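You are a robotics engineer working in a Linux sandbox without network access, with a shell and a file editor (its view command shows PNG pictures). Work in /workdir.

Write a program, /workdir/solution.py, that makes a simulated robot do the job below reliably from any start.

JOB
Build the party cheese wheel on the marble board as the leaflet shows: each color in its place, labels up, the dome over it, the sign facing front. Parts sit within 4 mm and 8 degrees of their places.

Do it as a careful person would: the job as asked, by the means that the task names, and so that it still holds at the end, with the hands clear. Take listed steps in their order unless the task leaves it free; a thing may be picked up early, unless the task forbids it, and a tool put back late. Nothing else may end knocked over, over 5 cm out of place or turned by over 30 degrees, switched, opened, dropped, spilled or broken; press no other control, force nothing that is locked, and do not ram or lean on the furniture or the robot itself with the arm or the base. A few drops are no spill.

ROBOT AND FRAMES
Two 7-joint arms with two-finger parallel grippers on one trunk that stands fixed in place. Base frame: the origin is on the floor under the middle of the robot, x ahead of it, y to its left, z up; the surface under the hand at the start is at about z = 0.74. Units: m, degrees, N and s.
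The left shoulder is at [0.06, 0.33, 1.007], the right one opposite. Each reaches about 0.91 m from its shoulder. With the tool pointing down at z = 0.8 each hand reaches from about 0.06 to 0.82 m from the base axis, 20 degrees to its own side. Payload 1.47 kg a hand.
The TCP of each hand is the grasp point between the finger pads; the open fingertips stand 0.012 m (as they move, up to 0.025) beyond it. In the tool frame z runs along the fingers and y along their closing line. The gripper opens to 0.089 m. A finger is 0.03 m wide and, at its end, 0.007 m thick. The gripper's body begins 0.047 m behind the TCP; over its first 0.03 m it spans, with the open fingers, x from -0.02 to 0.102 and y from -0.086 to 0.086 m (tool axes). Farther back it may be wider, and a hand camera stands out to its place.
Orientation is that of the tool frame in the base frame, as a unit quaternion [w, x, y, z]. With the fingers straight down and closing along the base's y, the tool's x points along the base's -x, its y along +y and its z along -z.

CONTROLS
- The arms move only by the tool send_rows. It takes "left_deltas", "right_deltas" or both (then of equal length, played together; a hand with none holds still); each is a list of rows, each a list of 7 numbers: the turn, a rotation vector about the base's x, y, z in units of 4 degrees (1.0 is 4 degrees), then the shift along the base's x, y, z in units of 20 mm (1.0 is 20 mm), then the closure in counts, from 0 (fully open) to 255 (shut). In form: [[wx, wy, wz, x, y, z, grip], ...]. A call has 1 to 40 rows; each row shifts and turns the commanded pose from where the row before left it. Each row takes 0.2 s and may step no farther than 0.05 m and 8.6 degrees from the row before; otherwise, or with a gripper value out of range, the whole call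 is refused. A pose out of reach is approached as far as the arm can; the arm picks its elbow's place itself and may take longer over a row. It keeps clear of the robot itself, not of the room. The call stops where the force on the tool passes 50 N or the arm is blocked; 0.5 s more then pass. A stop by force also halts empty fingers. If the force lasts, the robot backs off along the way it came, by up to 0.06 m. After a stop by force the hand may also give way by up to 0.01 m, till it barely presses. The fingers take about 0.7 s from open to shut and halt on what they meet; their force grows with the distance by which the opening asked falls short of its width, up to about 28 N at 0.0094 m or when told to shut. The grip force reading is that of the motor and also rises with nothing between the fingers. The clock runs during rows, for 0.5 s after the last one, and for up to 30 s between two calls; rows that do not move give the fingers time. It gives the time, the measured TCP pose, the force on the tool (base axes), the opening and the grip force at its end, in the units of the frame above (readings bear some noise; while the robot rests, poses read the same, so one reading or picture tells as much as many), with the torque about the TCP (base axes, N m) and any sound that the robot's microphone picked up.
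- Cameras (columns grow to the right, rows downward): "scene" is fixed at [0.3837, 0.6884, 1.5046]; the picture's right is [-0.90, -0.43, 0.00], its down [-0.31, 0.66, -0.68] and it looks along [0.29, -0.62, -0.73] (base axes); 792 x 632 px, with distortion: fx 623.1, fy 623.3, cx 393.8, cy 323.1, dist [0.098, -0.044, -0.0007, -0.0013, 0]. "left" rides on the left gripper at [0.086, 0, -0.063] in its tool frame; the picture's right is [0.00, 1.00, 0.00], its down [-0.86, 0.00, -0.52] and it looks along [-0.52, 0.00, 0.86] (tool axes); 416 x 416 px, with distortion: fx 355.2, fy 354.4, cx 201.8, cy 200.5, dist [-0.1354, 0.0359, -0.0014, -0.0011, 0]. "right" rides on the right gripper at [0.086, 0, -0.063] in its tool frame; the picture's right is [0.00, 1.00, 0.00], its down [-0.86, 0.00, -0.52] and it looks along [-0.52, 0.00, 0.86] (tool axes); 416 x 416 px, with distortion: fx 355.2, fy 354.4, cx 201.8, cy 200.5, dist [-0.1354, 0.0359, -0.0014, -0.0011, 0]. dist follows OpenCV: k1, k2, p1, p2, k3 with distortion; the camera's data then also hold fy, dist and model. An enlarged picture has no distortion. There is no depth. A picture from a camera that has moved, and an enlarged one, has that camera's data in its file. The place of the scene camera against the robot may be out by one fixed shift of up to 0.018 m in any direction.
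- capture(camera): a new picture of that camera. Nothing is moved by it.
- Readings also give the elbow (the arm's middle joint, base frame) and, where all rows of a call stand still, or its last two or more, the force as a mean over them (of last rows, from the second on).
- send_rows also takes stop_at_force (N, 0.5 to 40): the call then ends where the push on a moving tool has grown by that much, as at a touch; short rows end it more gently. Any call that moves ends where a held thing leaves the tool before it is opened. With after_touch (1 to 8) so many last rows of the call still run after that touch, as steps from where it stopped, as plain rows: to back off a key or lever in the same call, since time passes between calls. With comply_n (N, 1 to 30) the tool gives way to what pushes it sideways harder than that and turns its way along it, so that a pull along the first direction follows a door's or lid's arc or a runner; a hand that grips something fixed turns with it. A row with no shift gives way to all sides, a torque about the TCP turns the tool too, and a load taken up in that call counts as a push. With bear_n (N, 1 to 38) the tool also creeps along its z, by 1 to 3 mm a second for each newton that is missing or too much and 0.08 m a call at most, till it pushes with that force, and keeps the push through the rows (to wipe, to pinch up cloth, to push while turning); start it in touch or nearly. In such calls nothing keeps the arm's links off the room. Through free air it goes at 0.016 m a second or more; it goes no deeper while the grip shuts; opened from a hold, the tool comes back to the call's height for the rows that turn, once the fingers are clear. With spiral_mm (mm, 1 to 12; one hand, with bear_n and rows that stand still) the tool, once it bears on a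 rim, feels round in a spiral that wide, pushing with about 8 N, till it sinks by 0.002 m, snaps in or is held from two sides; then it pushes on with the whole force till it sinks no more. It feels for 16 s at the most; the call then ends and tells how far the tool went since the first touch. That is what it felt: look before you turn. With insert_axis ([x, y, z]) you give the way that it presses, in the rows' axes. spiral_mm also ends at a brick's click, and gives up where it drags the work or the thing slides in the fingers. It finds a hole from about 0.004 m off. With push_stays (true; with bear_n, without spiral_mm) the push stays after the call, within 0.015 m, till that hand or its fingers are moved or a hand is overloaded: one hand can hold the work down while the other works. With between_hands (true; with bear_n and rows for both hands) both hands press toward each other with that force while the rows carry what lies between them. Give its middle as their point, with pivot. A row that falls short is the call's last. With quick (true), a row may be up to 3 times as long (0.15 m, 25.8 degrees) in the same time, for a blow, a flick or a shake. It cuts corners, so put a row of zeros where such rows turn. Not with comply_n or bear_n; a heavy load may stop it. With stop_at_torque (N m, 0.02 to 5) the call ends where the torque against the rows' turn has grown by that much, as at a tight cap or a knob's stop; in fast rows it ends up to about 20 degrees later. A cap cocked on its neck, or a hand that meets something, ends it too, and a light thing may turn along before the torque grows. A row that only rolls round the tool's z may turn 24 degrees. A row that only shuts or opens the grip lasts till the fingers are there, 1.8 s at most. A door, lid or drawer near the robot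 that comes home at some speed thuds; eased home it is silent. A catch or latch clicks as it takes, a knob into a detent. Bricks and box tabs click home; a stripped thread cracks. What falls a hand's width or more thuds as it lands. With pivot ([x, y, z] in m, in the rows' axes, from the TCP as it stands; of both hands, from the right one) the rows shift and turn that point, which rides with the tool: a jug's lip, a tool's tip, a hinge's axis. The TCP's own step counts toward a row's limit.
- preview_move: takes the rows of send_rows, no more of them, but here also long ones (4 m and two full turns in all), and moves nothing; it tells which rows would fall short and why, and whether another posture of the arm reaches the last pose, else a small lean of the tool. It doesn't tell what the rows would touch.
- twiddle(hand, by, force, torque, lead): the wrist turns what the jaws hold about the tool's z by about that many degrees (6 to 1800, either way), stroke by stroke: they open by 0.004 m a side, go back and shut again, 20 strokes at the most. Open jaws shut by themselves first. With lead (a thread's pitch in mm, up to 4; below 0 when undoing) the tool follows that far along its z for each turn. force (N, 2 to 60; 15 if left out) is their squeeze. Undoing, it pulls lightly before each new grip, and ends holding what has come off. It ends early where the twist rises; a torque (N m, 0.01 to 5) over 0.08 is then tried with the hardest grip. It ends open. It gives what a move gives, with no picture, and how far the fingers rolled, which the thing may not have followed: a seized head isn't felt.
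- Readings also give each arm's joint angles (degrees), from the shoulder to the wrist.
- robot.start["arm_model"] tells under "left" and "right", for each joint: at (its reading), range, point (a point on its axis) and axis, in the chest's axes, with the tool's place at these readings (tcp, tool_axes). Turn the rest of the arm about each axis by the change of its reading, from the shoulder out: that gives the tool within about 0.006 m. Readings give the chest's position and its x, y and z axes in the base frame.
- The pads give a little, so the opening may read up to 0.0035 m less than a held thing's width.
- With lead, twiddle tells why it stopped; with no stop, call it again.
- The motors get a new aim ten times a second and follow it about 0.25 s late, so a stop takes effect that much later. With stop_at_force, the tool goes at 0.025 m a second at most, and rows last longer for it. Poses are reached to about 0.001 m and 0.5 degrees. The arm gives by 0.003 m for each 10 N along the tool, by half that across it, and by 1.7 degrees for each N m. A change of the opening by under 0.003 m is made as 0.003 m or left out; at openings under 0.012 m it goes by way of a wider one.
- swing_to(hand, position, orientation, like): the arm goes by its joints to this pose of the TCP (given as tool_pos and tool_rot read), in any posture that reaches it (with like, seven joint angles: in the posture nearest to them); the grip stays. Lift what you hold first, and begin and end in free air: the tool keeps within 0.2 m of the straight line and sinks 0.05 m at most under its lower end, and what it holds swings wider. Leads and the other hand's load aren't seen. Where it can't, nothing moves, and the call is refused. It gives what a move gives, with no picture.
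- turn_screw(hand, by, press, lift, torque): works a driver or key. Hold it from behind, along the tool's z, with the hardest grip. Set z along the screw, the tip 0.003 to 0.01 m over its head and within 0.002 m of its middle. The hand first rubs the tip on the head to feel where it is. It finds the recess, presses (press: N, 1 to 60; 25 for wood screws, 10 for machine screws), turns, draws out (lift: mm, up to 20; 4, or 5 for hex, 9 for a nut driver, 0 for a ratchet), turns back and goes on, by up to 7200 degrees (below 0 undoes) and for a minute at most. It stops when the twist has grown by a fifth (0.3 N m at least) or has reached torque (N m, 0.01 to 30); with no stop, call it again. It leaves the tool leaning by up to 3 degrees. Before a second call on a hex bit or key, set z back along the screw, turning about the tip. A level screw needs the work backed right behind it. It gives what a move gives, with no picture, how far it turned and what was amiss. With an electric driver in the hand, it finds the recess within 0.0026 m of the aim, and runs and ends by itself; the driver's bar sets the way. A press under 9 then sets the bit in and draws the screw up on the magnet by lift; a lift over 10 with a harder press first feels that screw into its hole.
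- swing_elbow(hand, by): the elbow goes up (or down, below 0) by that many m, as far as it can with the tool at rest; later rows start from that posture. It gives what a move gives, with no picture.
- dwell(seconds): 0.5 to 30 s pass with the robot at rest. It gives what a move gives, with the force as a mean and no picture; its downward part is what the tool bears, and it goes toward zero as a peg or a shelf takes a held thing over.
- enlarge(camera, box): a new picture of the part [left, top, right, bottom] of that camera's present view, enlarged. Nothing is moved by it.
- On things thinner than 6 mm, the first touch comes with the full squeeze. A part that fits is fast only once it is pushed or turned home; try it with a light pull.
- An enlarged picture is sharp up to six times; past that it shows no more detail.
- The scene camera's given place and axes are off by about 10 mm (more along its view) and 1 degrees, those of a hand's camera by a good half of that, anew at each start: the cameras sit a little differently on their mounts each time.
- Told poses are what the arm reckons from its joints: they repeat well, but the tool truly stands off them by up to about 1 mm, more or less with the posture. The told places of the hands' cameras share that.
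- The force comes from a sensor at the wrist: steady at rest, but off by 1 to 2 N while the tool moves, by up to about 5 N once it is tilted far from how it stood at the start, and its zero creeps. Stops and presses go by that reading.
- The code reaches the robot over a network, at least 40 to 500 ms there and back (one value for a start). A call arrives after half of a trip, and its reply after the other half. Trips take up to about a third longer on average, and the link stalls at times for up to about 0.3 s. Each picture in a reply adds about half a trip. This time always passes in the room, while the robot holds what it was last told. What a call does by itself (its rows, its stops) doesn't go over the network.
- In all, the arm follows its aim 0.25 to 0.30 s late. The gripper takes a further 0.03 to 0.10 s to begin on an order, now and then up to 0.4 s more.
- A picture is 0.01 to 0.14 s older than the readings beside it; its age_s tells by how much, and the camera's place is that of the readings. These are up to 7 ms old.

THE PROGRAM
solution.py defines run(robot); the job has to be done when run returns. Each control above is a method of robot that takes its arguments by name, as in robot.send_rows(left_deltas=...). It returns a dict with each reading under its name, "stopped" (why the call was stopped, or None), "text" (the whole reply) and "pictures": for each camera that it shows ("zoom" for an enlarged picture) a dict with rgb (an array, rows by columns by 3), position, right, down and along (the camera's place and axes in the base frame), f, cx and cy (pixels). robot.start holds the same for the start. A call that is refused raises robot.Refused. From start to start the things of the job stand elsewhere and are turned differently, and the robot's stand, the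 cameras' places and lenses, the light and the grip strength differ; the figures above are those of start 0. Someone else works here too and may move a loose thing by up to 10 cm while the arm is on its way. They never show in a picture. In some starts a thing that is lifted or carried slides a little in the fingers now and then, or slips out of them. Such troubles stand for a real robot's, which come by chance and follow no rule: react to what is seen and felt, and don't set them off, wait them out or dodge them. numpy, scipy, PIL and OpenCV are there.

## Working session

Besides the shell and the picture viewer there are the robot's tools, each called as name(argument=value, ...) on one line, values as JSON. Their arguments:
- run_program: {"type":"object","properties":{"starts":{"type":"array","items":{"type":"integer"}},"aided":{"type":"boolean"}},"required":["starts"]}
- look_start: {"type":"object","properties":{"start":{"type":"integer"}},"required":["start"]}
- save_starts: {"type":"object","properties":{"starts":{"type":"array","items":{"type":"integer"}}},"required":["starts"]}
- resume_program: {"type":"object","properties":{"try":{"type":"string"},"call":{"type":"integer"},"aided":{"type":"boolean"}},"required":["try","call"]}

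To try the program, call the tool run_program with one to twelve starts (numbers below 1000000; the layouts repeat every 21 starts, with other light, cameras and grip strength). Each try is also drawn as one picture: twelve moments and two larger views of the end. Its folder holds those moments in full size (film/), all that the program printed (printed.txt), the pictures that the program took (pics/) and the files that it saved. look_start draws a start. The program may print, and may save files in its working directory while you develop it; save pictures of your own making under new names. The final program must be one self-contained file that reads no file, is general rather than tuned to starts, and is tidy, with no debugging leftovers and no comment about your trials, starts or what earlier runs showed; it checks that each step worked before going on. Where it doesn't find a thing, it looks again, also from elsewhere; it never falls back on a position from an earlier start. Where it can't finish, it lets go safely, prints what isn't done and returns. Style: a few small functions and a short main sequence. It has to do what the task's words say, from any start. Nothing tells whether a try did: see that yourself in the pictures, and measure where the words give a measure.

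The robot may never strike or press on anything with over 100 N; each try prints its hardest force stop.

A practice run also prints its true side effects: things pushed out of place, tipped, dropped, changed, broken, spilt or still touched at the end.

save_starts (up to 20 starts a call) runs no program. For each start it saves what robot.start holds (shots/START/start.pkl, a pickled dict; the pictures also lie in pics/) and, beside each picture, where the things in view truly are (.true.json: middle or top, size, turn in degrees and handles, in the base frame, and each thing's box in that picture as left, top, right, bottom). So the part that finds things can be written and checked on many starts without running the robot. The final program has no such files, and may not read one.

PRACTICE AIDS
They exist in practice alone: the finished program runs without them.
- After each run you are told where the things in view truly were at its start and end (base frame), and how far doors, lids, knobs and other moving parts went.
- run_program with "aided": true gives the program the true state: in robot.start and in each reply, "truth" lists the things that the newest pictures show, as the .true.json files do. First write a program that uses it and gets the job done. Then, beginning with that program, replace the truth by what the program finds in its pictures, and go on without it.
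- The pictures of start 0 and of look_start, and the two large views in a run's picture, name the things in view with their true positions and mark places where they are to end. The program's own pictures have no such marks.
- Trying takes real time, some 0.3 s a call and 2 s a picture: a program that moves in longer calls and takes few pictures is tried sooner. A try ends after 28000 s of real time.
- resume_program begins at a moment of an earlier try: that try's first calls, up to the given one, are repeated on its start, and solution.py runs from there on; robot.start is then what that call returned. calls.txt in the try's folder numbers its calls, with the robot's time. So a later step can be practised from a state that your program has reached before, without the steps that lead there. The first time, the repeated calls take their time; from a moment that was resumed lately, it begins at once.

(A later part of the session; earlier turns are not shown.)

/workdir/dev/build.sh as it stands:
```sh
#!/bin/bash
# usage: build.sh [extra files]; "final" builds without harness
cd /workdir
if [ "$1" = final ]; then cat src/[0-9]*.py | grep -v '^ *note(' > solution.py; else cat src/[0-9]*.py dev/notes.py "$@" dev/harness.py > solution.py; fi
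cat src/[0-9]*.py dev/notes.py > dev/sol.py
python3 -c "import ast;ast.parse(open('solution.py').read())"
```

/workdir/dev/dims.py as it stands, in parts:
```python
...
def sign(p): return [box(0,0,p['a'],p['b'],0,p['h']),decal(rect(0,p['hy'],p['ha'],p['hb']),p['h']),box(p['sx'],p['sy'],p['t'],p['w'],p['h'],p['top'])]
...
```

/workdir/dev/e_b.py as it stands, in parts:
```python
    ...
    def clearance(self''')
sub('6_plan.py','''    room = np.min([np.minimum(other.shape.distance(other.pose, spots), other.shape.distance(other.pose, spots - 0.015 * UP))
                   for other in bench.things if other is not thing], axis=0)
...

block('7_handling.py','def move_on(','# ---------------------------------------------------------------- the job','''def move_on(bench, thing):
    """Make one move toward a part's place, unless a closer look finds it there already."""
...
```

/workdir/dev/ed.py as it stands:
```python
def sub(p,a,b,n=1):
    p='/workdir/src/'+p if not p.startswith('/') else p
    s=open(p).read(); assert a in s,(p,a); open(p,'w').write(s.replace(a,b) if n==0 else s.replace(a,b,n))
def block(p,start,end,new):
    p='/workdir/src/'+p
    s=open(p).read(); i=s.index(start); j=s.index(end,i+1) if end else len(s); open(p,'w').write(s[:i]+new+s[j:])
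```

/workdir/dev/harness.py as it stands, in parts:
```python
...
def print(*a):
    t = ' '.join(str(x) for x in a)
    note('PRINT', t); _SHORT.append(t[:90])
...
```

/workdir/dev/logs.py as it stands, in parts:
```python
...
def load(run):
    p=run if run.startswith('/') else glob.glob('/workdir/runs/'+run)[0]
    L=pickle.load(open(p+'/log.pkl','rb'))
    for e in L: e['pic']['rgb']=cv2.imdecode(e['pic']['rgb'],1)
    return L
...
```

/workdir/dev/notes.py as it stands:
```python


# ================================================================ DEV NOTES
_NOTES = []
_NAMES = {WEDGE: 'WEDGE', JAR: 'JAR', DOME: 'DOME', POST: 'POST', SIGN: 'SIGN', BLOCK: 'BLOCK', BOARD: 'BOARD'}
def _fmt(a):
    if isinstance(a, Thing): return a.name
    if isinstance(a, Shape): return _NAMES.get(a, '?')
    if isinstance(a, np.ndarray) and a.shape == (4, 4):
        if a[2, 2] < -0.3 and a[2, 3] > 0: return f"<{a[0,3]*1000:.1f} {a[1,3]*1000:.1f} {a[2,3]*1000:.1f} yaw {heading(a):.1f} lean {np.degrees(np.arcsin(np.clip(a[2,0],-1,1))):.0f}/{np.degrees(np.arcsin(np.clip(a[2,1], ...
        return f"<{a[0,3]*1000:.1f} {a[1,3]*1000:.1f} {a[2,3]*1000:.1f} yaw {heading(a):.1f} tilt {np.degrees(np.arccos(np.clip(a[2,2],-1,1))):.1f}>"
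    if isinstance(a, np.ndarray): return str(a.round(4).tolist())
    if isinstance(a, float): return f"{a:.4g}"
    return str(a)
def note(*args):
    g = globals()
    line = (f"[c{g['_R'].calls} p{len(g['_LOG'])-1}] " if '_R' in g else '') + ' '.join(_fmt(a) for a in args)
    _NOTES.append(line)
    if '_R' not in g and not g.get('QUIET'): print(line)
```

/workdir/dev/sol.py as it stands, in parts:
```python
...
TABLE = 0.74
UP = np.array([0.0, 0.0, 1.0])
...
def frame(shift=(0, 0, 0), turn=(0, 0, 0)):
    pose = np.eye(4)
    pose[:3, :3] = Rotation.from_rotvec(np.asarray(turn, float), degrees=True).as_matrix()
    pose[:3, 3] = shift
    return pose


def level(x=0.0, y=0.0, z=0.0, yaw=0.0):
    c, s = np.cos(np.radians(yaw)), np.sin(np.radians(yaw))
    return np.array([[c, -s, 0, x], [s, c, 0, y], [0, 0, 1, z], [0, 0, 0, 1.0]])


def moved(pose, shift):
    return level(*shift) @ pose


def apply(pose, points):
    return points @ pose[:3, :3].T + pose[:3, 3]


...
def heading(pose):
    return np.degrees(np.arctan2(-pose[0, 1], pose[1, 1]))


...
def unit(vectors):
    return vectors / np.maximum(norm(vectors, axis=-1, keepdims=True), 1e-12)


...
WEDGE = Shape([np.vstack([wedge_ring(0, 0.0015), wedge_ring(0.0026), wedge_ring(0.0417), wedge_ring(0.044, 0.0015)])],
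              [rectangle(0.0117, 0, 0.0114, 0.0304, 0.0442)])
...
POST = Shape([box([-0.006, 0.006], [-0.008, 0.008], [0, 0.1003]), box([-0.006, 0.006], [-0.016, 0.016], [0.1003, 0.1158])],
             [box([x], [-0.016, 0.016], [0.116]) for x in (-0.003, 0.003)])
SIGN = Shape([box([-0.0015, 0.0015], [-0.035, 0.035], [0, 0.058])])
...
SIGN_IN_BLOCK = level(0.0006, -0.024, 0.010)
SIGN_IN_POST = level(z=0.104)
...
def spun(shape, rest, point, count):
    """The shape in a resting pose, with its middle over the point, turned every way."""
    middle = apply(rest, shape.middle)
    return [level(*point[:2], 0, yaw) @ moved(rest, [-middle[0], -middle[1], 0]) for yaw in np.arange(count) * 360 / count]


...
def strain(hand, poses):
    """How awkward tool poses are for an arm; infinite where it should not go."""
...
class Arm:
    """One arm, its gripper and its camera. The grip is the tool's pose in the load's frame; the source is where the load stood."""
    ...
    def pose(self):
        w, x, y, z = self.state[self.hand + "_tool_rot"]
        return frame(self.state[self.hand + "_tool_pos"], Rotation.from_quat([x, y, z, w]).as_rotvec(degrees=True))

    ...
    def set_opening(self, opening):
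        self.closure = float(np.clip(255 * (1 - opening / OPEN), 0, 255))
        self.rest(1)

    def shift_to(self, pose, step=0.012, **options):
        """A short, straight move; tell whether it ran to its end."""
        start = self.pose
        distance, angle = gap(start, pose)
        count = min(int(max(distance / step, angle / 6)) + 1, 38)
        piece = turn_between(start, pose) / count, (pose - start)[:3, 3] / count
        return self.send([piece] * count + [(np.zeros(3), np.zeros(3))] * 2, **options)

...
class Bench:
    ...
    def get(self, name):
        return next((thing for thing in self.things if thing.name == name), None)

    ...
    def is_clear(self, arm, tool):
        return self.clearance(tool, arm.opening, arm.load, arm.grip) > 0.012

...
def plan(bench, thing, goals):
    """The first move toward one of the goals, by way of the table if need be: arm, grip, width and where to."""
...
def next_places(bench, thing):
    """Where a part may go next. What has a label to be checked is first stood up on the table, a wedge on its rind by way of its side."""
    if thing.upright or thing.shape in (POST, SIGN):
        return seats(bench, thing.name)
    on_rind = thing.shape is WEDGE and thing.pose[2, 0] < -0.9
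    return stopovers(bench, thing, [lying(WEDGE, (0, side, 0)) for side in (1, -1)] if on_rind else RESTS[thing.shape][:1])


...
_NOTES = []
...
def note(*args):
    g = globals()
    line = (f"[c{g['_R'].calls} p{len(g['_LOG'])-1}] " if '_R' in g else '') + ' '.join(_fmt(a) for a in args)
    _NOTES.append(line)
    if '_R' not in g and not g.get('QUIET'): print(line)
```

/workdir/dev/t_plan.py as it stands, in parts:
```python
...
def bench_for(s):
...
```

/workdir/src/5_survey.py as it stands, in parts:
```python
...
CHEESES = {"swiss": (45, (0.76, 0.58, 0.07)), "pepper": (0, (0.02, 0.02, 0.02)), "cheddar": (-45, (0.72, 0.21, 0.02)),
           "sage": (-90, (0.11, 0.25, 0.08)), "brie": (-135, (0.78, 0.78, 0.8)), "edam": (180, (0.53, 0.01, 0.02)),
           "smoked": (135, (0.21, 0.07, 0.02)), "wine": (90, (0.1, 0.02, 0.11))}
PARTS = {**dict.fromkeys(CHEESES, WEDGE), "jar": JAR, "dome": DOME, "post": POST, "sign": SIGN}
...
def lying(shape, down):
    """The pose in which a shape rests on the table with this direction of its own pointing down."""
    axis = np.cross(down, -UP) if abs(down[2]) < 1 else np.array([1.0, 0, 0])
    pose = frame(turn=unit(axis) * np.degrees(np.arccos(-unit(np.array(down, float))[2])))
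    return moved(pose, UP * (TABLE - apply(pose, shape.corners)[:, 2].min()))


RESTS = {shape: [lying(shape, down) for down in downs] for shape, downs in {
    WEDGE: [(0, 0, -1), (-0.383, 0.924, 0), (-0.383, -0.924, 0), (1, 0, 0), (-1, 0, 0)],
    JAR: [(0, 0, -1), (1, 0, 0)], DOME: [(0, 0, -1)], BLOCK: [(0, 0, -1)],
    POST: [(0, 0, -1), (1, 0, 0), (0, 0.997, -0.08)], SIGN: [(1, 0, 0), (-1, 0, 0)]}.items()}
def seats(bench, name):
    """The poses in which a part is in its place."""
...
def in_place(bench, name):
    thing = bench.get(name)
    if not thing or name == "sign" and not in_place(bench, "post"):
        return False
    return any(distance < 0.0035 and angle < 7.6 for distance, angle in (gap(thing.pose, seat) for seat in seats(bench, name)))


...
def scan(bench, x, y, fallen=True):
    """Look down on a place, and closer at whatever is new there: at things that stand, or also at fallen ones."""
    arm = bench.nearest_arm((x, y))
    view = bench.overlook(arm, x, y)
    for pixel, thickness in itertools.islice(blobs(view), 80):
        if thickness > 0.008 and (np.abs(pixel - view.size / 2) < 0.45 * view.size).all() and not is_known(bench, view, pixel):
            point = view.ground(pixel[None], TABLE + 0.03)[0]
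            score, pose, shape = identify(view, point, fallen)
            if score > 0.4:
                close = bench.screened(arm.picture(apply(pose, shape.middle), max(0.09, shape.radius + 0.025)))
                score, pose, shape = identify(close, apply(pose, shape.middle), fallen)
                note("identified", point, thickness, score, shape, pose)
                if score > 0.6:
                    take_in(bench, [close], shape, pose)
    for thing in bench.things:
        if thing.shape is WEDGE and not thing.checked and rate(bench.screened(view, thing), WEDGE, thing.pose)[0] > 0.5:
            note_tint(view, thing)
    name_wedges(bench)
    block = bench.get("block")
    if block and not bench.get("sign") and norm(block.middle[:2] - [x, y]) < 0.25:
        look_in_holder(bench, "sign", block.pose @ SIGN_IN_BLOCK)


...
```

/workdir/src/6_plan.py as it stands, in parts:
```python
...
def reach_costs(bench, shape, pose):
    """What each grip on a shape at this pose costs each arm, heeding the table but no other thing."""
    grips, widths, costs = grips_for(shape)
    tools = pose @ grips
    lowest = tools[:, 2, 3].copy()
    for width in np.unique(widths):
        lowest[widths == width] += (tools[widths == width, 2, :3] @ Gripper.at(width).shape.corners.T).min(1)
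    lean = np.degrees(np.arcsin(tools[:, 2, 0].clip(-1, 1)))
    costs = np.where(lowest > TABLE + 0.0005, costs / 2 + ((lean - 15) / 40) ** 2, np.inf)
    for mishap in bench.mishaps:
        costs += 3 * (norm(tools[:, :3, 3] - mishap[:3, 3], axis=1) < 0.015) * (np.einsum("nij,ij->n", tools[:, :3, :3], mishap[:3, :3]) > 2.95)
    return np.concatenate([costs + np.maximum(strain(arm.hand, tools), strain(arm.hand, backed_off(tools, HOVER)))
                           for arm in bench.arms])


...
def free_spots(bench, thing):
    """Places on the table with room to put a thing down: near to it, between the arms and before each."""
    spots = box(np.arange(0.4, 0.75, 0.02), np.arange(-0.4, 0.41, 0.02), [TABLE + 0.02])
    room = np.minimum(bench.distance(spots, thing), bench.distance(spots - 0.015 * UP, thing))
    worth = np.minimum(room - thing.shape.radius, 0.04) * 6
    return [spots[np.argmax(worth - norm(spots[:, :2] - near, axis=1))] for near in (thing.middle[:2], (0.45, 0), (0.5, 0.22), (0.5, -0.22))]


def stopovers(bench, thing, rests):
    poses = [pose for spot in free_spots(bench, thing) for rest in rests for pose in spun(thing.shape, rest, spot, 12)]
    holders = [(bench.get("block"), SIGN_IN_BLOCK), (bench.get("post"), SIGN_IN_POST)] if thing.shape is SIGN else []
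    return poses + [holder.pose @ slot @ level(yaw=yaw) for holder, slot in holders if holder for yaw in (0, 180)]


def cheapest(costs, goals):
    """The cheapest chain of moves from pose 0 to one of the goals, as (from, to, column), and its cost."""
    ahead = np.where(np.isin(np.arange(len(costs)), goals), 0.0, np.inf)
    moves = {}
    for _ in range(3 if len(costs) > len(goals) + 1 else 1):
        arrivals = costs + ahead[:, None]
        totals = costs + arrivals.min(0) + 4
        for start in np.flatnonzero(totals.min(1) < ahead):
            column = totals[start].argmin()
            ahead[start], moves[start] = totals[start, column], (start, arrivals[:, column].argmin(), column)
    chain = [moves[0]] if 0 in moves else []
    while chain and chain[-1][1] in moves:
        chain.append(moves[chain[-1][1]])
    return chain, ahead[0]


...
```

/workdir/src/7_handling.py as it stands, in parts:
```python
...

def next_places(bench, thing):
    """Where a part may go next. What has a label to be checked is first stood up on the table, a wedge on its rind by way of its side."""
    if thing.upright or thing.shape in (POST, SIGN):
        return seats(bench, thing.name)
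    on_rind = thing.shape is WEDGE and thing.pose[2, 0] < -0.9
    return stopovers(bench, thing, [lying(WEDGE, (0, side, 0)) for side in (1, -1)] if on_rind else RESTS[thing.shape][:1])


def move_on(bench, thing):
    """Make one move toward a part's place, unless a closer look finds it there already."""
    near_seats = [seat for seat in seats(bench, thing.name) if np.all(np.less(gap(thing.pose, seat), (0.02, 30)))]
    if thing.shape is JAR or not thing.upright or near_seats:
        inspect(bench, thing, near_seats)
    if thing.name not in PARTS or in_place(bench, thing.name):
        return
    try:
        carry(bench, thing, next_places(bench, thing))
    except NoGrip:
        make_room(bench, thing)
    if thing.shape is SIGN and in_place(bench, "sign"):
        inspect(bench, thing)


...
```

View /workdir/dev/m1.png

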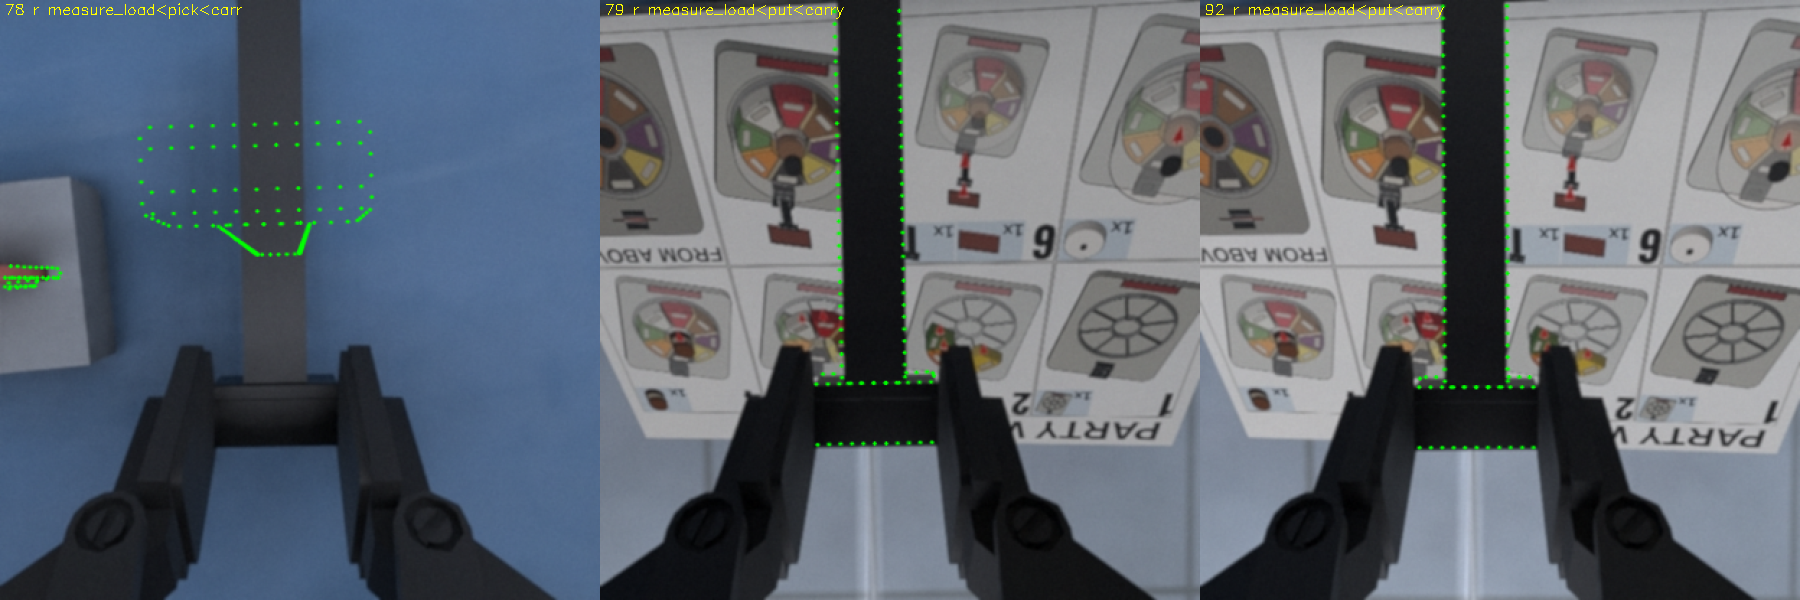

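```bash
cd /workdir/dev; cat > e_d.py <<'EOF'
from ed import *
sub('6_plan.py','np.where(lowest > TABLE + 0.0005, costs','np.where((lowest > TABLE + 0.0005) & (lean > -50), costs')
sub('6_plan.py','''    holders = [(bench.get("block"), SIGN_IN_BLOCK), (bench.get("post"), SIGN_IN_POST)] if thing.shape is SIGN else []
    return poses + [holder.pose @ slot @ level(yaw=yaw) for holder, slot in holders if holder for yaw in (0, 180)]
''','''    block = bench.get("block")
    return poses + [block.pose @ SIGN_IN_BLOCK @ level(yaw=yaw) for yaw in (0, 180) if block and thing.shape is SIGN]
''')
EOF
python3 e_d.py; ./build.sh; cat t_fall.py; cat t_plan.py | head -40; grep -h "sign block middle" -r ../runs/*/ 2>/dev/null | head -0; python3 - <<'EOF'
import glob,json
for p in sorted(glob.glob('/workdir/shots/*/pics/*scene*.true.json')+glob.glob('/workdir/shots/*/*scene*.true.json'),key=lambda p:int(p.split('/')[3]))[:21]:
    d=json.load(open(p)); d=d if isinstance(d,list) else d.get('things',d)
    print(p.split('/')[3],[(t['name'][:12],t['centre'][:2],t['yaw']) for t in d if 'sign' in t['name'] or 'board' in t['name']])
EOF
```

```text
from t_plan import *
rng=np.random.default_rng(int(sys.argv[3]) if len(sys.argv)>3 else 0)
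def desc(p): return f"{p[2,0]:+.1f},{p[2,1]:+.1f},{p[2,2]:+.1f}"
for s in eval(sys.argv[1]):
  for n in sys.argv[2].split(','):
    sh=PARTS[n]; rests=list(RESTS[sh][(sh is not SIGN):])
    if sh is WEDGE: rests.append(lying(WEDGE,(0,0,1)))
    for rest in rests:
        b=bench_for(s)
        if not b.get(n): continue
        for m in PARTS:
            if m==n: break
            if b.get(m): b.get(m).pose=seats(b,m)[0]
        th=b.get(n)
        for _ in range(200):
            p=spun(sh,rest,th.middle+rng.normal(0,.03,3),36)[rng.integers(36)]
            if min(o.shape.distance(o.pose,apply(p,sh.skin)).min() for o in b.things if o is not th)>0.004: break
        th.pose=p; out=[]; t0=time.time()
        room=min(o.shape.distance(o.pose,apply(p,sh.skin)).min() for o in b.things if o is not th)
        for k in range(6):
            try: arm,grip,w,goal=plan(b,th,next_places(b,th))
            except Trouble: out.append('FAIL'); break
            l=sol._NOTES[-1].split(); t1=th.pose@grip; t2=goal@grip
            tilt=lambda t:np.degrees(np.arccos(-t[2,2]))
            out.append(f"{arm.hand[0]}{l[3]}:{float(l[4]):.1f}/w{w*1000:.0f}/c{grips_for(sh)[2][np.argmin(np.abs(grips_for(sh)[0]-grip).sum((1,2)))]:.1f}/t{tilt(t1):.0f}>{tilt(t2):.0f}[{desc(goal)}]")
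            th.pose=goal
            if sh is WEDGE and abs(goal[2,1])>.99:
                r=RESTS[WEDGE][1 if goal[2,1]<0 else 2]; c=spun(WEDGE,r,th.middle,72); th.pose=min(c,key=lambda q:gap(q,goal)[1])
            if in_place(b,n): break
        print(s,n,f'[{desc(rest)}] room {room*1000:.0f}',*out,f'{time.time()-t0:.0f}s',flush=True)
from logs import *
import sol,json,sys,time
sol.QUIET=True
class R: start=pickle.load(open('/workdir/shots/0/start.pkl','rb'))
def truth(s):
    T={}
    for f in glob.glob(f'/workdir/shots/{s%21}/pics/*true*'):
        for t in json.load(open(f))['things']: T[t['name']]=t
    return T
def bench_for(s):
    b=Bench(R)
    for n,t in truth(s).items():
        r=true_pose(t)
        if r:
            name=n.split()[0] if r[0] is WEDGE else {JAR:'jar',DOME:'dome',POST:'post',SIGN:'sign',BOARD:'board'}[r[0]]
            p=r[1]
            if name!='sign': p[2,3]=TABLE
            b.things.append(Thing(name,r[0],p))
    if b.get('sign'): b.things.append(Thing('block',BLOCK,b.get('sign').pose@inv(SIGN_IN_BLOCK)))
    b.things.append(Thing('leaflet',LEAFLET,b.get('board').pose@level(.198,-.065,0,1)))
    return b
if __name__=='__main__':
  for s in eval(sys.argv[1]):
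    b=bench_for(s); out=[]; t0=time.time()
    for n in PARTS:
        th=b.get(n)
        if not th: out.append(n+':missing'); continue
        for k in range(4):
            t=time.time()
            try: arm,grip,w,goal=plan(b,th,seats(b,n))
            except Trouble: out.append(n+':FAIL'); th.pose=seats(b,n)[0]; break
            l=sol._NOTES[-1].split(); tool=goal@grip
            e=early_release(b,th,tool,w)
            th.pose=goal
            ok=in_place(b,n)
            if float(l[4])>6.5 or not ok or e or time.time()-t>3 or n in('post','sign','dome'): out.append(f"{n}:{arm.hand[0]}{float(l[4]):.1f}/w{w*1000:.0f}/l{np.degrees(np.arcsin(tool[2,0])):.0f}"+(f"/e{e*1000:.0f}" if e else '')+('' if ok else '>')+(f'({time.time()-t:.0f}s)' if time.time()-t>3 else ''))
            if ok: break
    print(s,*out,flush=True)
0 [('sign post', [0.657, -0.347], -152.0), ('wheel price ', [0.78, -0.335], -94.0), ('marble board', [0.668, 0.005], -90.0)]
1 [('sign post', [0.747, -0.309], -71.0), ('wheel price ', [0.837, -0.332], -114.0), ('marble board', [0.668, 0.005], -90.0)]
2 [('sign post', [0.595, -0.364], -74.0), ('wheel price ', [0.694, -0.429], -76.0), ('marble board', [0.618, -0.045], -90.0)]
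3 [('sign post', [0.646, -0.467], 35.0), ('wheel price ', [0.731, -0.334], -90.0), ('marble board', [0.618, 0.005], -90.0), ('sign block', [0.73, -0.31], -90.0)]
4 [('sign post', [0.822, -0.406], 62.0), ('wheel price ', [0.782, -0.286], -97.0), ('marble board', [0.668, 0.005], -90.0)]
5 [('sign post', [0.749, -0.317], -131.0), ('wheel price ', [0.731, -0.484], -90.0), ('marble board', [0.618, -0.145], -90.0), ('sign block', [0.73, -0.46], -90.0)]
6 [('sign post', [0.727, -0.249], -84.0), ('wheel price ', [0.674, -0.485], -73.0), ('marble board', [0.618, -0.095], -90.0)]
7 [('sign post', [0.592, -0.236], -71.0), ('wheel price ', [0.764, -0.359], -78.0), ('marble board', [0.618, 0.005], -90.0)]
8 [('sign post', [0.624, -0.348], 50.0), ('wheel price ', [0.655, -0.259], -94.0), ('marble board', [0.618, 0.005], -90.0), ('sign block', [0.656, -0.235], -94.0)]
9 [('sign post', [0.657, -0.086], -36.0), ('wheel price ', [0.719, -0.321], -93.0), ('marble board', [0.618, 0.055], -90.0), ('sign block', [0.72, -0.297], -93.0)]
10 [('sign post', [0.786, -0.398], 127.0), ('wheel price ', [0.71, -0.425], -87.0), ('marble board', [0.618, -0.045], -90.0), ('sign block', [0.708, -0.401], -87.0)]
11 [('sign post', [0.779, 0.073], -107.0), ('wheel price ', [0.747, -0.474], -93.0), ('marble board', [0.618, -0.095], -90.0)]
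12 [('sign post', [0.533, -0.525], 144.0), ('wheel price ', [0.747, -0.463], -114.0), ('marble board', [0.618, -0.145], -90.0)]
13 [('sign post', [0.648, -0.377], -94.0), ('wheel price ', [0.761, -0.471], -79.0), ('marble board', [0.618, -0.095], -90.0)]
14 [('sign post', [0.682, -0.312], -83.0), ('wheel price ', [0.779, -0.391], -86.0)]
15 [('sign post', [0.666, -0.288], 0.0), ('wheel price ', [0.74, -0.331], -91.0), ('marble board', [0.618, 0.005], -90.0)]
16 [('sign post', [0.617, -0.219], 165.0), ('wheel price ', [0.761, -0.388], -82.0), ('marble board', [0.668, -0.045], -90.0)]
17 [('sign post', [0.632, -0.303], -172.0), ('wheel price ', [0.697, -0.334], -91.0), ('marble board', [0.618, 0.005], -90.0), ('sign block', [0.696, -0.31], -91.0)]
18 [('sign post', [0.695, -0.457], -21.0), ('wheel price ', [0.694, -0.224], -69.0), ('sign block', [0.684, -0.202], -69.0), ('marble board', [0.668, 0.005], -90.0)]
19 [('sign post', [0.612, -0.503], 39.0), ('wheel price ', [0.735, -0.42], -117.0), ('marble board', [0.618, -0.095], -90.0)]
20 [('sign post', [0.781, -0.07], -179.0), ('wheel price ', [0.691, -0.354], -88.0), ('marble board', [0.618, 0.005], -90.0), ('sign block', [0.689, -0.33], -88.0)]
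```

```bash
cd /workdir/dev; cat > t_sign.py <<'EOF'
from t_plan import *
def desc(p): return f"{p[2,0]:+.1f},{p[2,1]:+.1f},{p[2,2]:+.1f}"
for s in eval(sys.argv[1]):
  for dx,z in ((0.07,0),(0.1,0),(-0.075,0),(0.02,0.0216),(-0.02,0.0216)):
    b=bench_for(s)
    for m in PARTS:
        if m!='sign' and b.get(m): b.get(m).pose=seats(b,m)[0]
    th=b.get('sign'); p0=th.pose
    # toppled over its lower edge, away from or toward the robot
    rest=frame(turn=(0,90*np.sign(dx),0)); mid=apply(rest,SIGN.middle)
    th.pose=level(*apply(p0,np.array([dx,0,0]))[:2],TABLE+z+0.0015,heading(p0)+10)@moved(rest,-mid)
    out=[]; t0=time.time(); m0=th.middle
    for k in range(6):
        try: arm,grip,w,goal=plan(b,th,next_places(b,th))
        except Trouble: out.append('FAIL'); break
        l=sol._NOTES[-1].split(); t1=th.pose@grip; t2=goal@grip
        lean=lambda t:np.degrees(np.arcsin(t[2,0]))
        out.append(f"{arm.hand[0]}{l[3]}:{float(l[4]):.1f}/w{w*1000:.0f}/l{lean(t1):.0f}>{lean(t2):.0f}[{desc(goal)}]")
        th.pose=goal
        if in_place(b,'sign'): break
    print(s,dx,z,m0.round(2),*out,f'{time.time()-t0:.0f}s',flush=True)
EOF
export OMP_NUM_THREADS=1; python3 t_sign.py "[0,1,3]" > /tmp/a.txt 2>&1 & python3 t_sign.py "[13,8,19]" > /tmp/b.txt 2>&1; wait; cat /tmp/a.txt /tmp/b.txt
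```

```text
0 0.07 0 [ 0.85 -0.34  0.74] r2:21.4/w70/l30>30[-1.0,+0.0,+0.0] l1:11.7/w70/l-30>60[+0.0,+0.0,+1.0] 3s
0 0.1 0 [ 0.88 -0.34  0.74] r2:22.4/w70/l30>30[-1.0,+0.0,+0.0] l1:11.7/w70/l-30>60[+0.0,+0.0,+1.0] 3s
0 -0.075 0 [ 0.71 -0.33  0.74] FAIL 0s
0 0.02 0.0216 [ 0.8  -0.34  0.76] r2:20.8/w70/l15>15[-1.0,+0.0,+0.0] r1:11.7/w70/l-30>60[+0.0,+0.0,+1.0] 3s
0 -0.02 0.0216 [ 0.76 -0.33  0.76] FAIL 0s
1 0.07 0 [ 0.9  -0.36  0.74] r2:23.2/w70/l45>45[-1.0,+0.0,+0.0] r1:11.8/w70/l-30>60[+0.0,+0.0,+1.0] 2s
1 0.1 0 [ 0.93 -0.37  0.74] FAIL 0s
1 -0.075 0 [ 0.77 -0.3   0.74] FAIL 0s
1 0.02 0.0216 [ 0.86 -0.34  0.76] r2:21.5/w70/l30>30[-1.0,+0.0,+0.0] l1:11.7/w70/l-30>60[+0.0,+0.0,+1.0] 2s
1 -0.02 0.0216 [ 0.82 -0.32  0.76] FAIL 0s
3 0.07 0 [ 0.8  -0.33  0.74] r2:21.0/w70/l15>15[-1.0,+0.0,+0.0] r1:11.9/w70/l60>-30[+0.0,+0.0,+1.0] 4s
3 0.1 0 [ 0.83 -0.33  0.74] r2:21.4/w70/l30>30[-1.0,+0.0,+0.0] r1:11.9/w70/l60>-30[+0.0,+0.0,+1.0] 4s
3 -0.075 0 [ 0.66 -0.33  0.74] FAIL 0s
3 0.02 0.0216 [ 0.75 -0.33  0.76] r2:20.7/w70/l15>15[-1.0,+0.0,+0.0] r1:11.9/w70/l60>-30[+0.0,+0.0,+1.0] 3s
3 -0.02 0.0216 [ 0.71 -0.33  0.76] FAIL 0s
13 0.07 0 [ 0.83 -0.46  0.74] r2:21.3/w70/l30>30[-1.0,+0.0,+0.0] l1:11.5/w70/l-30>60[+0.0,+0.0,+1.0] 2s
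13 0.1 0 [ 0.86 -0.45  0.74] r2:22.3/w70/l30>30[-1.0,+0.0,+0.0] l1:11.5/w70/l-30>60[+0.0,+0.0,+1.0] 2s
13 -0.075 0 [ 0.69 -0.49  0.74] r2:21.1/w70/l45>-45[+0.0,+0.0,+1.0] r1:7.8/w3/l30>30[+0.0,+0.0,+1.0] 1s
13 0.02 0.0216 [ 0.78 -0.47  0.76] r2:20.7/w70/l15>15[-1.0,+0.0,+0.0] l1:11.5/w70/l-30>60[+0.0,+0.0,+1.0] 2s
13 -0.02 0.0216 [ 0.74 -0.47  0.76] r2:17.4/w70/l45>-45[+0.0,+0.0,+1.0] r1:7.8/w3/l30>30[+0.0,+0.0,+1.0] 1s
8 0.07 0 [ 0.72 -0.26  0.74] r2:20.6/w70/l-0>-0[-1.0,+0.0,+0.0] r1:11.9/w70/l60>-30[+0.0,+0.0,+1.0] 5s
8 0.1 0 [ 0.75 -0.27  0.74] r2:20.6/w70/l15>15[-1.0,+0.0,+0.0] r1:11.9/w70/l60>-30[+0.0,+0.0,+1.0] 3s
8 -0.075 0 [ 0.58 -0.25  0.74] l2:23.8/w70/l45>-45[+0.0,+0.0,+1.0] r1:8.8/w70/l-15>-15[+0.0,+0.0,+1.0] 1s
8 0.02 0.0216 [ 0.67 -0.26  0.76] r2:20.5/w70/l-0>-0[-1.0,+0.0,+0.0] r1:11.9/w70/l60>-30[+0.0,+0.0,+1.0] 4s
8 -0.02 0.0216 [ 0.64 -0.26  0.76] r3:30.5/w70/l-0>-0[+1.0,+0.0,+0.0] l2:21.9/w70/l-30>60[+0.0,+0.0,+1.0] r1:8.8/w70/l-15>-15[+0.0,+0.0,+1.0] 2s
19 0.07 0 [ 0.8  -0.45  0.74] r2:20.8/w70/l15>15[-1.0,+0.0,+0.0] l1:11.5/w70/l-30>60[+0.0,+0.0,+1.0] 2s
19 0.1 0 [ 0.82 -0.47  0.74] r2:20.9/w70/l30>30[-1.0,+0.0,+0.0] l1:11.5/w70/l-30>60[+0.0,+0.0,+1.0] 2s
19 -0.075 0 [ 0.67 -0.39  0.74] r3:30.9/w70/l-0>-0[+1.0,+0.0,+0.0] r2:22.3/w70/l60>-30[+0.0,+0.0,+1.0] r1:9.9/w3/l15>15[+0.0,+0.0,+1.0] 2s
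19 0.02 0.0216 [ 0.75 -0.43  0.76] r2:20.3/w70/l15>15[-1.0,+0.0,+0.0] l1:11.5/w70/l-30>60[+0.0,+0.0,+1.0] 2s
19 -0.02 0.0216 [ 0.72 -0.41  0.76] r3:31.0/w70/l-0>-0[+1.0,+0.0,+0.0] r2:22.3/w70/l60>-30[+0.0,+0.0,+1.0] r1:9.9/w3/l15>15[+0.0,+0.0,+1.0] 2s
```

```bash
cd /workdir/dev; cat > e_e.py <<'EOF'
from ed import *
block('6_plan.py','def stopovers(','def cheapest(','''def stopovers(bench, thing, rests):
    return [pose for spot in free_spots(bench, thing) for rest in rests for pose in spun(thing.shape, rest, spot, 12)]


''')
block('7_handling.py','def next_places(','def move_on(','''def next_places(bench, thing):
    """Where a part may go next. A wedge on its rind and a sign on its face are first set on an edge, to tip
    over from there; whatever else has fallen and has a label to be checked is first stood up on the table."""
    if thing.shape is WEDGE and thing.pose[2, 0] < -0.9:
        return stopovers(bench, thing, [lying(WEDGE, (0, side, 0)) for side in (1, -1)])
    if thing.shape is SIGN and thing.pose[2, 0] > 0.8:
        return stopovers(bench, thing, [lying(SIGN, (0.17, 0, end)) for end in (0.985, -0.985)])
    if thing.upright or thing.shape in (POST, SIGN):
        return seats(bench, thing.name)
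    return stopovers(bench, thing, RESTS[thing.shape][:1])


''')
sub('/workdir/dev/t_sign.py',"        th.pose=goal\n","""        th.pose=goal
        if -0.3<goal[2,0]<-0.1:
            foot=apply(goal,np.array([0,0,0.058*(goal[2,2]<0)])); ax=unit(np.cross(goal[:3,0],-UP))
            th.pose=frame(foot,ax*np.degrees(np.arccos(-goal[2,0])))@level(*-foot)@goal; th.pose[2,3]=TABLE+0.0015
""")
EOF
python3 e_e.py; ./build.sh; export OMP_NUM_THREADS=1; python3 t_sign.py "[0,1,3]" > /tmp/a.txt 2>&1 & python3 t_sign.py "[13,8,19]" > /tmp/b.txt 2>&1; wait; cat /tmp/a.txt /tmp/b.txt | grep -v " 0.07 \| 0.1 \| 0.02 "
```

```text
0 -0.075 0 [ 0.71 -0.33  0.74] r2:20.5/w70/l-0>-0[+1.0,+0.0,+0.0] r1:11.9/w70/l60>-40[-0.2,+0.0,-1.0] r1:12.1/w70/l-30>60[+0.0,+0.0,+1.0] 7s
0 -0.02 0.0216 [ 0.76 -0.33  0.76] r2:20.7/w70/l15>15[+1.0,+0.0,+0.0] l1:11.9/w70/l60>-40[-0.2,+0.0,-1.0] l1:12.1/w70/l-30>60[+0.0,+0.0,+1.0] 6s
1 -0.075 0 [ 0.77 -0.3   0.74] r2:20.7/w70/l15>15[+1.0,+0.0,+0.0] l1:11.9/w70/l60>-40[-0.2,+0.0,-1.0] l1:12.1/w70/l-30>60[+0.0,+0.0,+1.0] 5s
1 -0.02 0.0216 [ 0.82 -0.32  0.76] r1:13.6/w70/l-45>55[-0.2,+0.0,+1.0] r1:11.7/w70/l-30>60[+0.0,+0.0,+1.0] 2s
3 -0.075 0 [ 0.66 -0.33  0.74] r2:20.3/w70/l-0>-0[+1.0,+0.0,+0.0] r1:11.7/w70/l60>-40[-0.2,+0.0,-1.0] r1:12.4/w70/l-30>60[+0.0,+0.0,+1.0] 8s
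3 -0.02 0.0216 [ 0.71 -0.33  0.76] r2:20.3/w70/l-0>-0[+1.0,+0.0,+0.0] r1:11.7/w70/l60>-40[-0.2,+0.0,-1.0] r1:12.4/w70/l-30>60[+0.0,+0.0,+1.0] 7s
13 -0.075 0 [ 0.69 -0.49  0.74] r2:20.3/w70/l-0>-0[+1.0,+0.0,+0.0] r1:11.7/w70/l60>-40[-0.2,+0.0,-1.0] l1:12.5/w70/l-30>60[+0.0,+0.0,+1.0] 8s
13 -0.02 0.0216 [ 0.74 -0.47  0.76] r1:12.3/w70/l-45>55[-0.2,+0.0,+1.0] r1:12.5/w70/l60>-30[+0.0,+0.0,+1.0] 2s
8 -0.075 0 [ 0.58 -0.25  0.74] l1:13.5/w70/l60>-40[-0.2,+0.0,+1.0] l1:12.1/w70/l-30>60[+0.0,+0.0,+1.0] 2s
8 -0.02 0.0216 [ 0.64 -0.26  0.76] l1:11.1/w70/l60>-40[-0.2,+0.0,+1.0] l1:12.1/w70/l-30>60[+0.0,+0.0,+1.0] 2s
19 -0.075 0 [ 0.67 -0.39  0.74] r2:20.3/w70/l-0>-0[+1.0,+0.0,+0.0] r1:11.7/w70/l60>-40[-0.2,+0.0,-1.0] l1:12.5/w70/l-30>60[+0.0,+0.0,+1.0] 7s
19 -0.02 0.0216 [ 0.72 -0.41  0.76] r2:20.4/w70/l-0>-0[+1.0,+0.0,+0.0] r1:11.7/w70/l60>-40[-0.2,+0.0,-1.0] l1:12.5/w70/l-30>60[+0.0,+0.0,+1.0] 7s
```

```bash
cd /workdir/dev; cat > inj3.py <<'EOF'


# ================================================================ DEV FAULT INJECTION (whole job)
_DROPS = {}
def _let_slip(arm, turn=0.0, side=0.0):
    note('INJECT', arm.load.name, turn, side, arm.pose @ inv(arm.grip))
    if turn:
        p = arm.pose @ frame(turn=(0, turn, 0))
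        if strain(arm.hand, p) < np.inf: arm.shift_to(p)
    if side:
        a = _RNG.uniform(0, 6.3); arm.shift_to(moved(arm.pose, side * np.array([np.cos(a), np.sin(a), 0]) + 0.02 * UP * _B.is_clear(arm, arm.pose) * 0))
    shut = arm.closure
    arm.set_opening(arm.width + 0.012); arm.rest(2); arm.shift_to(moved(arm.pose, 0.03 * UP)); arm.closure = shut; arm.rest(3)
_swing = Arm.swing
def _bad_swing(self, pose, posture):
    _swing(self, pose, posture)
    d = _DROPS.get(self.load.name) if self.load else None
    if d and d[0] == 'way' and norm((self.pose[:3, 3] - _B.get('board').middle)[:2]) < d[1]:
        _DROPS.pop(self.load.name); _let_slip(self, d[2], d[3])
Arm.swing = _bad_swing
_rise = Arm.rise
def _bad_rise(self, height):
    _rise(self, height)
    d = _DROPS.get(self.load.name) if self.load else None
    if d and d[0] == 'rise':
        _DROPS.pop(self.load.name); _let_slip(self, d[2], d[3])
Arm.rise = _bad_rise
_whole = run
def run(robot):
    global _RNG
    _RNG = np.random.default_rng(int(abs(robot.start['left_tool_pos'][0]) * 1e4) + 1)
    u = _RNG.uniform
    for name in [*_RNG.permutation(list(CHEESES))[:2], *_RNG.permutation(['jar', 'dome', 'post'])[:1]]:
        _DROPS[str(name)] = ('way', u(0.13, 0.2), 0.0, u(0, 0.012))
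    _DROPS['sign'] = ('rise', 0, u(-20, 20), u(0.003, 0.01))
    _whole(robot)
EOF
cd ..; dev/build.sh dev/inj3.py
```

```text
(no output)
```

run_program(starts=[0,3,7,10,13,18], aided=true)

```text
start 0: the program ran to its end; ended at 1137 s after 696 calls; force stops 0; side effects: none; picture: runs/022_start0/film.png
truly, at the start (base frame, m): edam cheese piece middle [0.631, -0.155, 0.762], turned 6.0 degrees; brie cheese piece middle [0.638, 0.313, 0.762], turned 101.0 degrees; sage cheese piece middle [0.467, -0.08, 0.762], turned 45.0 degrees; cheddar cheese piece middle [0.552, 0.412, 0.762], turned -73.0 degrees; pepper cheese piece middle [0.491, 0.214, 0.762], turned 127.0 degrees; swiss cheese piece middle [0.515, -0.24, 0.762], turned -141.0 degrees; wine cheese piece middle [0.663, -0.283, 0.762], turned -113.0 degrees; smoked cheese piece middle [0.715, 0.159, 0.762], turned 162.0 degrees; fig jam jar middle [0.597, -0.366, 0.772], turned -75.0 degrees; cheese dome middle [0.8, 0.36, 0.794], turned -89.0 degrees; sign post middle [0.657, -0.347, 0.798], turned -152.0 degrees; wheel price sign middle [0.78, -0.335, 0.779], turned -94.0 degrees; marble board middle [0.668, 0.005, 0.763], turned -90.0 degrees
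truly, at the end (base frame, m): edam cheese piece middle [0.596, 0.004, 0.782], turned -90.0 degrees; brie cheese piece middle [0.612, -0.034, 0.782], turned -45.0 degrees; sage cheese piece middle [0.651, -0.049, 0.782], turned 0.0 degrees; cheddar cheese piece middle [0.688, -0.033, 0.782], turned 45.0 degrees; pepper cheese piece middle [0.704, 0.004, 0.782], turned 90.0 degrees; swiss cheese piece middle [0.689, 0.044, 0.782], turned 135.0 degrees; wine cheese piece middle [0.65, 0.059, 0.782], turned -180.0 degrees; smoked cheese piece middle [0.612, 0.043, 0.782], turned -135.0 degrees; fig jam jar middle [0.651, 0.005, 0.792], turned -92.0 degrees; cheese dome middle [0.754, 0.151, 0.806], turned -90.0 degrees; wheel price sign middle [0.78, -0.335, 0.779], turned -94.0 degrees
pepper: it is not seen in the fingers | wine: it is not seen in the fingers | dome: it is no longer where it was | dome: it is not seen in the fingers | Stopped: the dome was not found. | Not in place: dome, post, sign

start 3: the program ran to its end; ended at 1266 s after 712 calls; force stops 0; side effects: none; picture: runs/022_start3/film.png
truly, at the start (base frame, m): edam cheese piece middle [0.539, -0.366, 0.762], turned -154.0 degrees; brie cheese piece middle [0.418, 0.195, 0.762], turned -113.0 degrees; sage cheese piece middle [0.747, -0.166, 0.762], turned -56.0 degrees; cheddar cheese piece middle [0.529, 0.411, 0.762], turned -50.0 degrees; pepper cheese piece middle [0.423, -0.11, 0.762], turned 61.0 degrees; swiss cheese piece middle [0.548, -0.159, 0.762], turned -166.0 degrees; wine cheese piece middle [0.647, -0.304, 0.762], turned -52.0 degrees; smoked cheese piece middle [0.525, 0.304, 0.762], turned 160.0 degrees; fig jam jar middle [0.801, -0.427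, 0.772], turned -147.0 degrees; cheese dome middle [0.7, 0.337, 0.794], turned -91.0 degrees; sign post middle [0.646, -0.467, 0.798], turned 35.0 degrees; wheel price sign middle [0.731, -0.334, 0.779], turned -90.0 degrees; marble board middle [0.618, 0.005, 0.763], turned -90.0 degrees; sign block middle [0.73, -0.31, 0.751], turned -90.0 degrees
truly, at the end (base frame, m): edam cheese piece middle [0.547, 0.005, 0.782], turned -90.0 degrees; brie cheese piece middle [0.562, -0.034, 0.782], turned -45.0 degrees; sage cheese piece middle [0.6, -0.049, 0.782], turned 0.0 degrees; cheddar cheese piece middle [0.639, -0.033, 0.782], turned 45.0 degrees; smoked cheese piece middle [0.562, 0.043, 0.782], turned -135.0 degrees; cheese dome middle [0.654, 0.181, 0.806], turned -92.0 degrees; sign post middle [0.646, -0.467, 0.798], turned 35.0 degrees; wheel price sign middle [0.731, -0.334, 0.779], turned -90.0 degrees
pepper: it is not seen in the fingers | edam: it is not seen in the fingers | dome: it is not seen in the fingers | Stopped: the dome was not found. | Not in place: dome, post, sign

start 7: the program ran to its end; ended at 1618 s after 1005 calls; force stops 0; side effects: none; picture: runs/022_start7/film.png
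truly, at the start (base frame, m): edam cheese piece middle [0.355, -0.058, 0.762], turned -19.0 degrees; brie cheese piece middle [0.591, 0.188, 0.762], turned -15.0 degrees; sage cheese piece middle [0.548, -0.172, 0.762], turned 167.0 degrees; cheddar cheese piece middle [0.422, 0.275, 0.762], turned -175.0 degrees; pepper cheese piece middle [0.427, 0.143, 0.762], turned -142.0 degrees; swiss cheese piece middle [0.379, -0.222, 0.762], turned -157.0 degrees; wine cheese piece middle [0.742, -0.144, 0.762], turned 175.0 degrees; smoked cheese piece middle [0.435, 0.372, 0.762], turned -66.0 degrees; fig jam jar middle [0.68, 0.173, 0.772], turned -127.0 degrees; cheese dome middle [0.753, 0.411, 0.794], turned 123.0 degrees; sign post middle [0.592, -0.236, 0.798], turned -71.0 degrees; wheel price sign middle [0.764, -0.359, 0.779], turned -78.0 degrees; marble board middle [0.618, 0.005, 0.763], turned -90.0 degrees
truly, at the end (base frame, m): edam cheese piece middle [0.547, 0.006, 0.782], turned -90.0 degrees; brie cheese piece middle [0.561, -0.034, 0.782], turned -45.0 degrees; sage cheese piece middle [0.601, -0.049, 0.782], turned 0.0 degrees; cheddar cheese piece middle [0.638, -0.033, 0.782], turned 45.0 degrees; pepper cheese piece middle [0.654, 0.006, 0.782], turned 90.0 degrees; swiss cheese piece middle [0.638, 0.043, 0.782], turned 135.0 degrees; wine cheese piece middle [0.6, 0.058, 0.782], turned -180.0 degrees; smoked cheese piece middle [0.562, 0.043, 0.782], turned -135.0 degrees; fig jam jar middle [0.601, 0.005, 0.792], turned -88.0 degrees; cheese dome middle [0.601, 0.005, 0.814], turned 120.0 degrees; sign post middle [0.722, 0.006, 0.822], turned -90.0 degrees; wheel price sign middle [0.724, 0.005, 0.897], turned -90.0 degrees
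cheddar: it looks different from near by | sage: it is not seen in the fingers | edam: it is no longer where it was | smoked: it is not seen in the fingers | jar: it is not seen in the fingers | sign: it is not seen in the fingers | The party wheel is built.

start 10: the program ran to its end; ended at 1509 s after 975 calls; force stops 0; side effects: none; picture: runs/022_start10/film.png
truly, at the start (base frame, m): edam cheese piece middle [0.698, -0.202, 0.762], turned -86.0 degrees; brie cheese piece middle [0.737, 0.114, 0.762], turned 96.0 degrees; sage cheese piece middle [0.438, -0.358, 0.762], turned 61.0 degrees; cheddar cheese piece middle [0.536, 0.37, 0.762], turned 6.0 degrees; pepper cheese piece middle [0.421, 0.129, 0.762], turned -101.0 degrees; swiss cheese piece middle [0.546, -0.327, 0.762], turned -158.0 degrees; wine cheese piece middle [0.591, -0.207, 0.762], turned 83.0 degrees; smoked cheese piece middle [0.56, 0.285, 0.762], turned -44.0 degrees; fig jam jar middle [0.431, -0.212, 0.772], turned -18.0 degrees; cheese dome middle [0.802, 0.322, 0.794], turned 43.0 degrees; sign post middle [0.786, -0.398, 0.798], turned 127.0 degrees; wheel price sign middle [0.71, -0.425, 0.779], turned -87.0 degrees; marble board middle [0.618, -0.045, 0.763], turned -90.0 degrees; sign block middle [0.708, -0.401, 0.751], turned -87.0 degrees
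truly, at the end (base frame, m): edam cheese piece middle [0.546, -0.045, 0.782], turned -90.0 degrees; brie cheese piece middle [0.562, -0.083, 0.782], turned -45.0 degrees; sage cheese piece middle [0.6, -0.098, 0.782], turned 0.0 degrees; cheddar cheese piece middle [0.638, -0.083, 0.782], turned 45.0 degrees; pepper cheese piece middle [0.654, -0.045, 0.782], turned 90.0 degrees; swiss cheese piece middle [0.639, -0.007, 0.782], turned 135.0 degrees; wine cheese piece middle [0.6, 0.008, 0.782], turned 180.0 degrees; smoked cheese piece middle [0.561, -0.006, 0.782], turned -135.0 degrees; fig jam jar middle [0.601, -0.045, 0.792], turned -89.0 degrees; cheese dome middle [0.601, -0.045, 0.814], turned 61.0 degrees; sign post middle [0.722, -0.044, 0.822], turned 90.0 degrees; wheel price sign middle [0.724, -0.045, 0.897], turned -90.0 degrees; sign block middle [0.708, -0.401, 0.751], turned -87.0 degrees
swiss: it is not seen in the fingers | edam: it is no longer where it was | smoked: the arm was stopped on its way | smoked: the arm fell short | wine: the hand was stopped as it rose | post: it is not seen in the fingers | sign: it is not seen in the fingers | The party wheel is built.

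start 13: the program ran to its end; ended at 1317 s after 888 calls; force stops 0; side effects: none; picture: runs/022_start13/film.png
truly, at the start (base frame, m): edam cheese piece middle [0.527, -0.362, 0.762], turned -85.0 degrees; brie cheese piece middle [0.399, -0.073, 0.762], turned -173.0 degrees; sage cheese piece middle [0.554, -0.485, 0.762], turned -150.0 degrees; cheddar cheese piece middle [0.408, 0.163, 0.762], turned -30.0 degrees; pepper cheese piece middle [0.459, 0.072, 0.762], turned 180.0 degrees; swiss cheese piece middle [0.632, -0.297, 0.762], turned -45.0 degrees; wine cheese piece middle [0.438, -0.272, 0.762], turned -159.0 degrees; smoked cheese piece middle [0.67, 0.091, 0.762], turned 23.0 degrees; fig jam jar middle [0.727, -0.26, 0.772], turned -58.0 degrees; cheese dome middle [0.847, 0.23, 0.794], turned -147.0 degrees; sign post middle [0.648, -0.377, 0.798], turned -94.0 degrees; wheel price sign middle [0.761, -0.471, 0.779], turned -79.0 degrees; marble board middle [0.618, -0.095, 0.763], turned -90.0 degrees
truly, at the end (base frame, m): edam cheese piece middle [0.54, -0.361, 0.762], turned 90.0 degrees; brie cheese piece middle [0.399, -0.073, 0.762], turned -173.0 degrees; sage cheese piece middle [0.554, -0.485, 0.762], turned -150.0 degrees; cheddar cheese piece middle [0.408, 0.163, 0.762], turned -30.0 degrees; pepper cheese piece middle [0.459, 0.072, 0.762], turned 180.0 degrees; swiss cheese piece middle [0.643, -0.292, 0.766], turned 8.0 degrees; wine cheese piece middle [0.438, -0.272, 0.762], turned -159.0 degrees; smoked cheese piece middle [0.67, 0.091, 0.762], turned 23.0 degrees; fig jam jar middle [0.56, 0.141, 0.772], turned -9.0 degrees; cheese dome middle [0.847, 0.23, 0.794], turned -147.0 degrees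; sign post middle [0.401, -0.399, 0.798], turned -30.0 degrees; wheel price sign middle [0.761, -0.471, 0.779], turned -79.0 degrees
swiss: it is not seen in the fingers | Stopped: the swiss could not be placed. | Not in place: swiss, pepper, cheddar, sage, brie, edam, smoked, wine, jar, dome, post, sig

start 18: the program ran to its end; ended at 1243 s after 860 calls; force stops 0; side effects: none; picture: runs/022_start18/film.png
truly, at the start (base frame, m): edam cheese piece middle [0.709, -0.366, 0.762], turned 48.0 degrees; brie cheese piece middle [0.656, 0.171, 0.762], turned -64.0 degrees; sage cheese piece middle [0.578, -0.346, 0.762], turned -39.0 degrees; cheddar cheese piece middle [0.439, 0.303, 0.762], turned 53.0 degrees; pepper cheese piece middle [0.555, 0.197, 0.762], turned -69.0 degrees; swiss cheese piece middle [0.512, -0.203, 0.762], turned -23.0 degrees; wine cheese piece middle [0.485, 0.006, 0.762], turned 124.0 degrees; smoked cheese piece middle [0.591, 0.291, 0.762], turned -98.0 degrees; fig jam jar middle [0.421, -0.229, 0.772], turned -119.0 degrees; cheese dome middle [0.786, 0.357, 0.794], turned -101.0 degrees; sign post middle [0.695, -0.457, 0.798], turned -21.0 degrees; wheel price sign middle [0.694, -0.224, 0.779], turned -69.0 degrees; sign block middle [0.684, -0.202, 0.751], turned -69.0 degrees; marble board middle [0.668, 0.005, 0.763], turned -90.0 degrees
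truly, at the end (base frame, m): brie cheese piece middle [0.612, -0.034, 0.782], turned -45.0 degrees; sage cheese piece middle [0.65, -0.049, 0.782], turned 0.0 degrees; cheddar cheese piece middle [0.689, -0.033, 0.782], turned 45.0 degrees; pepper cheese piece middle [0.704, 0.005, 0.782], turned 90.0 degrees; swiss cheese piece middle [0.689, 0.043, 0.782], turned 135.0 degrees; wine cheese piece middle [0.65, 0.06, 0.782], turned 179.0 degrees; smoked cheese piece middle [0.612, 0.045, 0.782], turned -135.0 degrees; fig jam jar middle [0.651, 0.004, 0.792], turned -90.0 degrees; cheese dome middle [0.651, 0.005, 0.814], turned -87.0 degrees; sign post middle [0.772, 0.006, 0.822], turned -90.0 degrees; wheel price sign middle [0.771, 0.005, 0.897], turned -90.0 degrees
sage: it is not seen in the fingers | smoked: the arm fell short | jar: it is not seen in the fingers | sign: it is not seen in the fingers | sign: the grip did not take | The party wheel is built.
```

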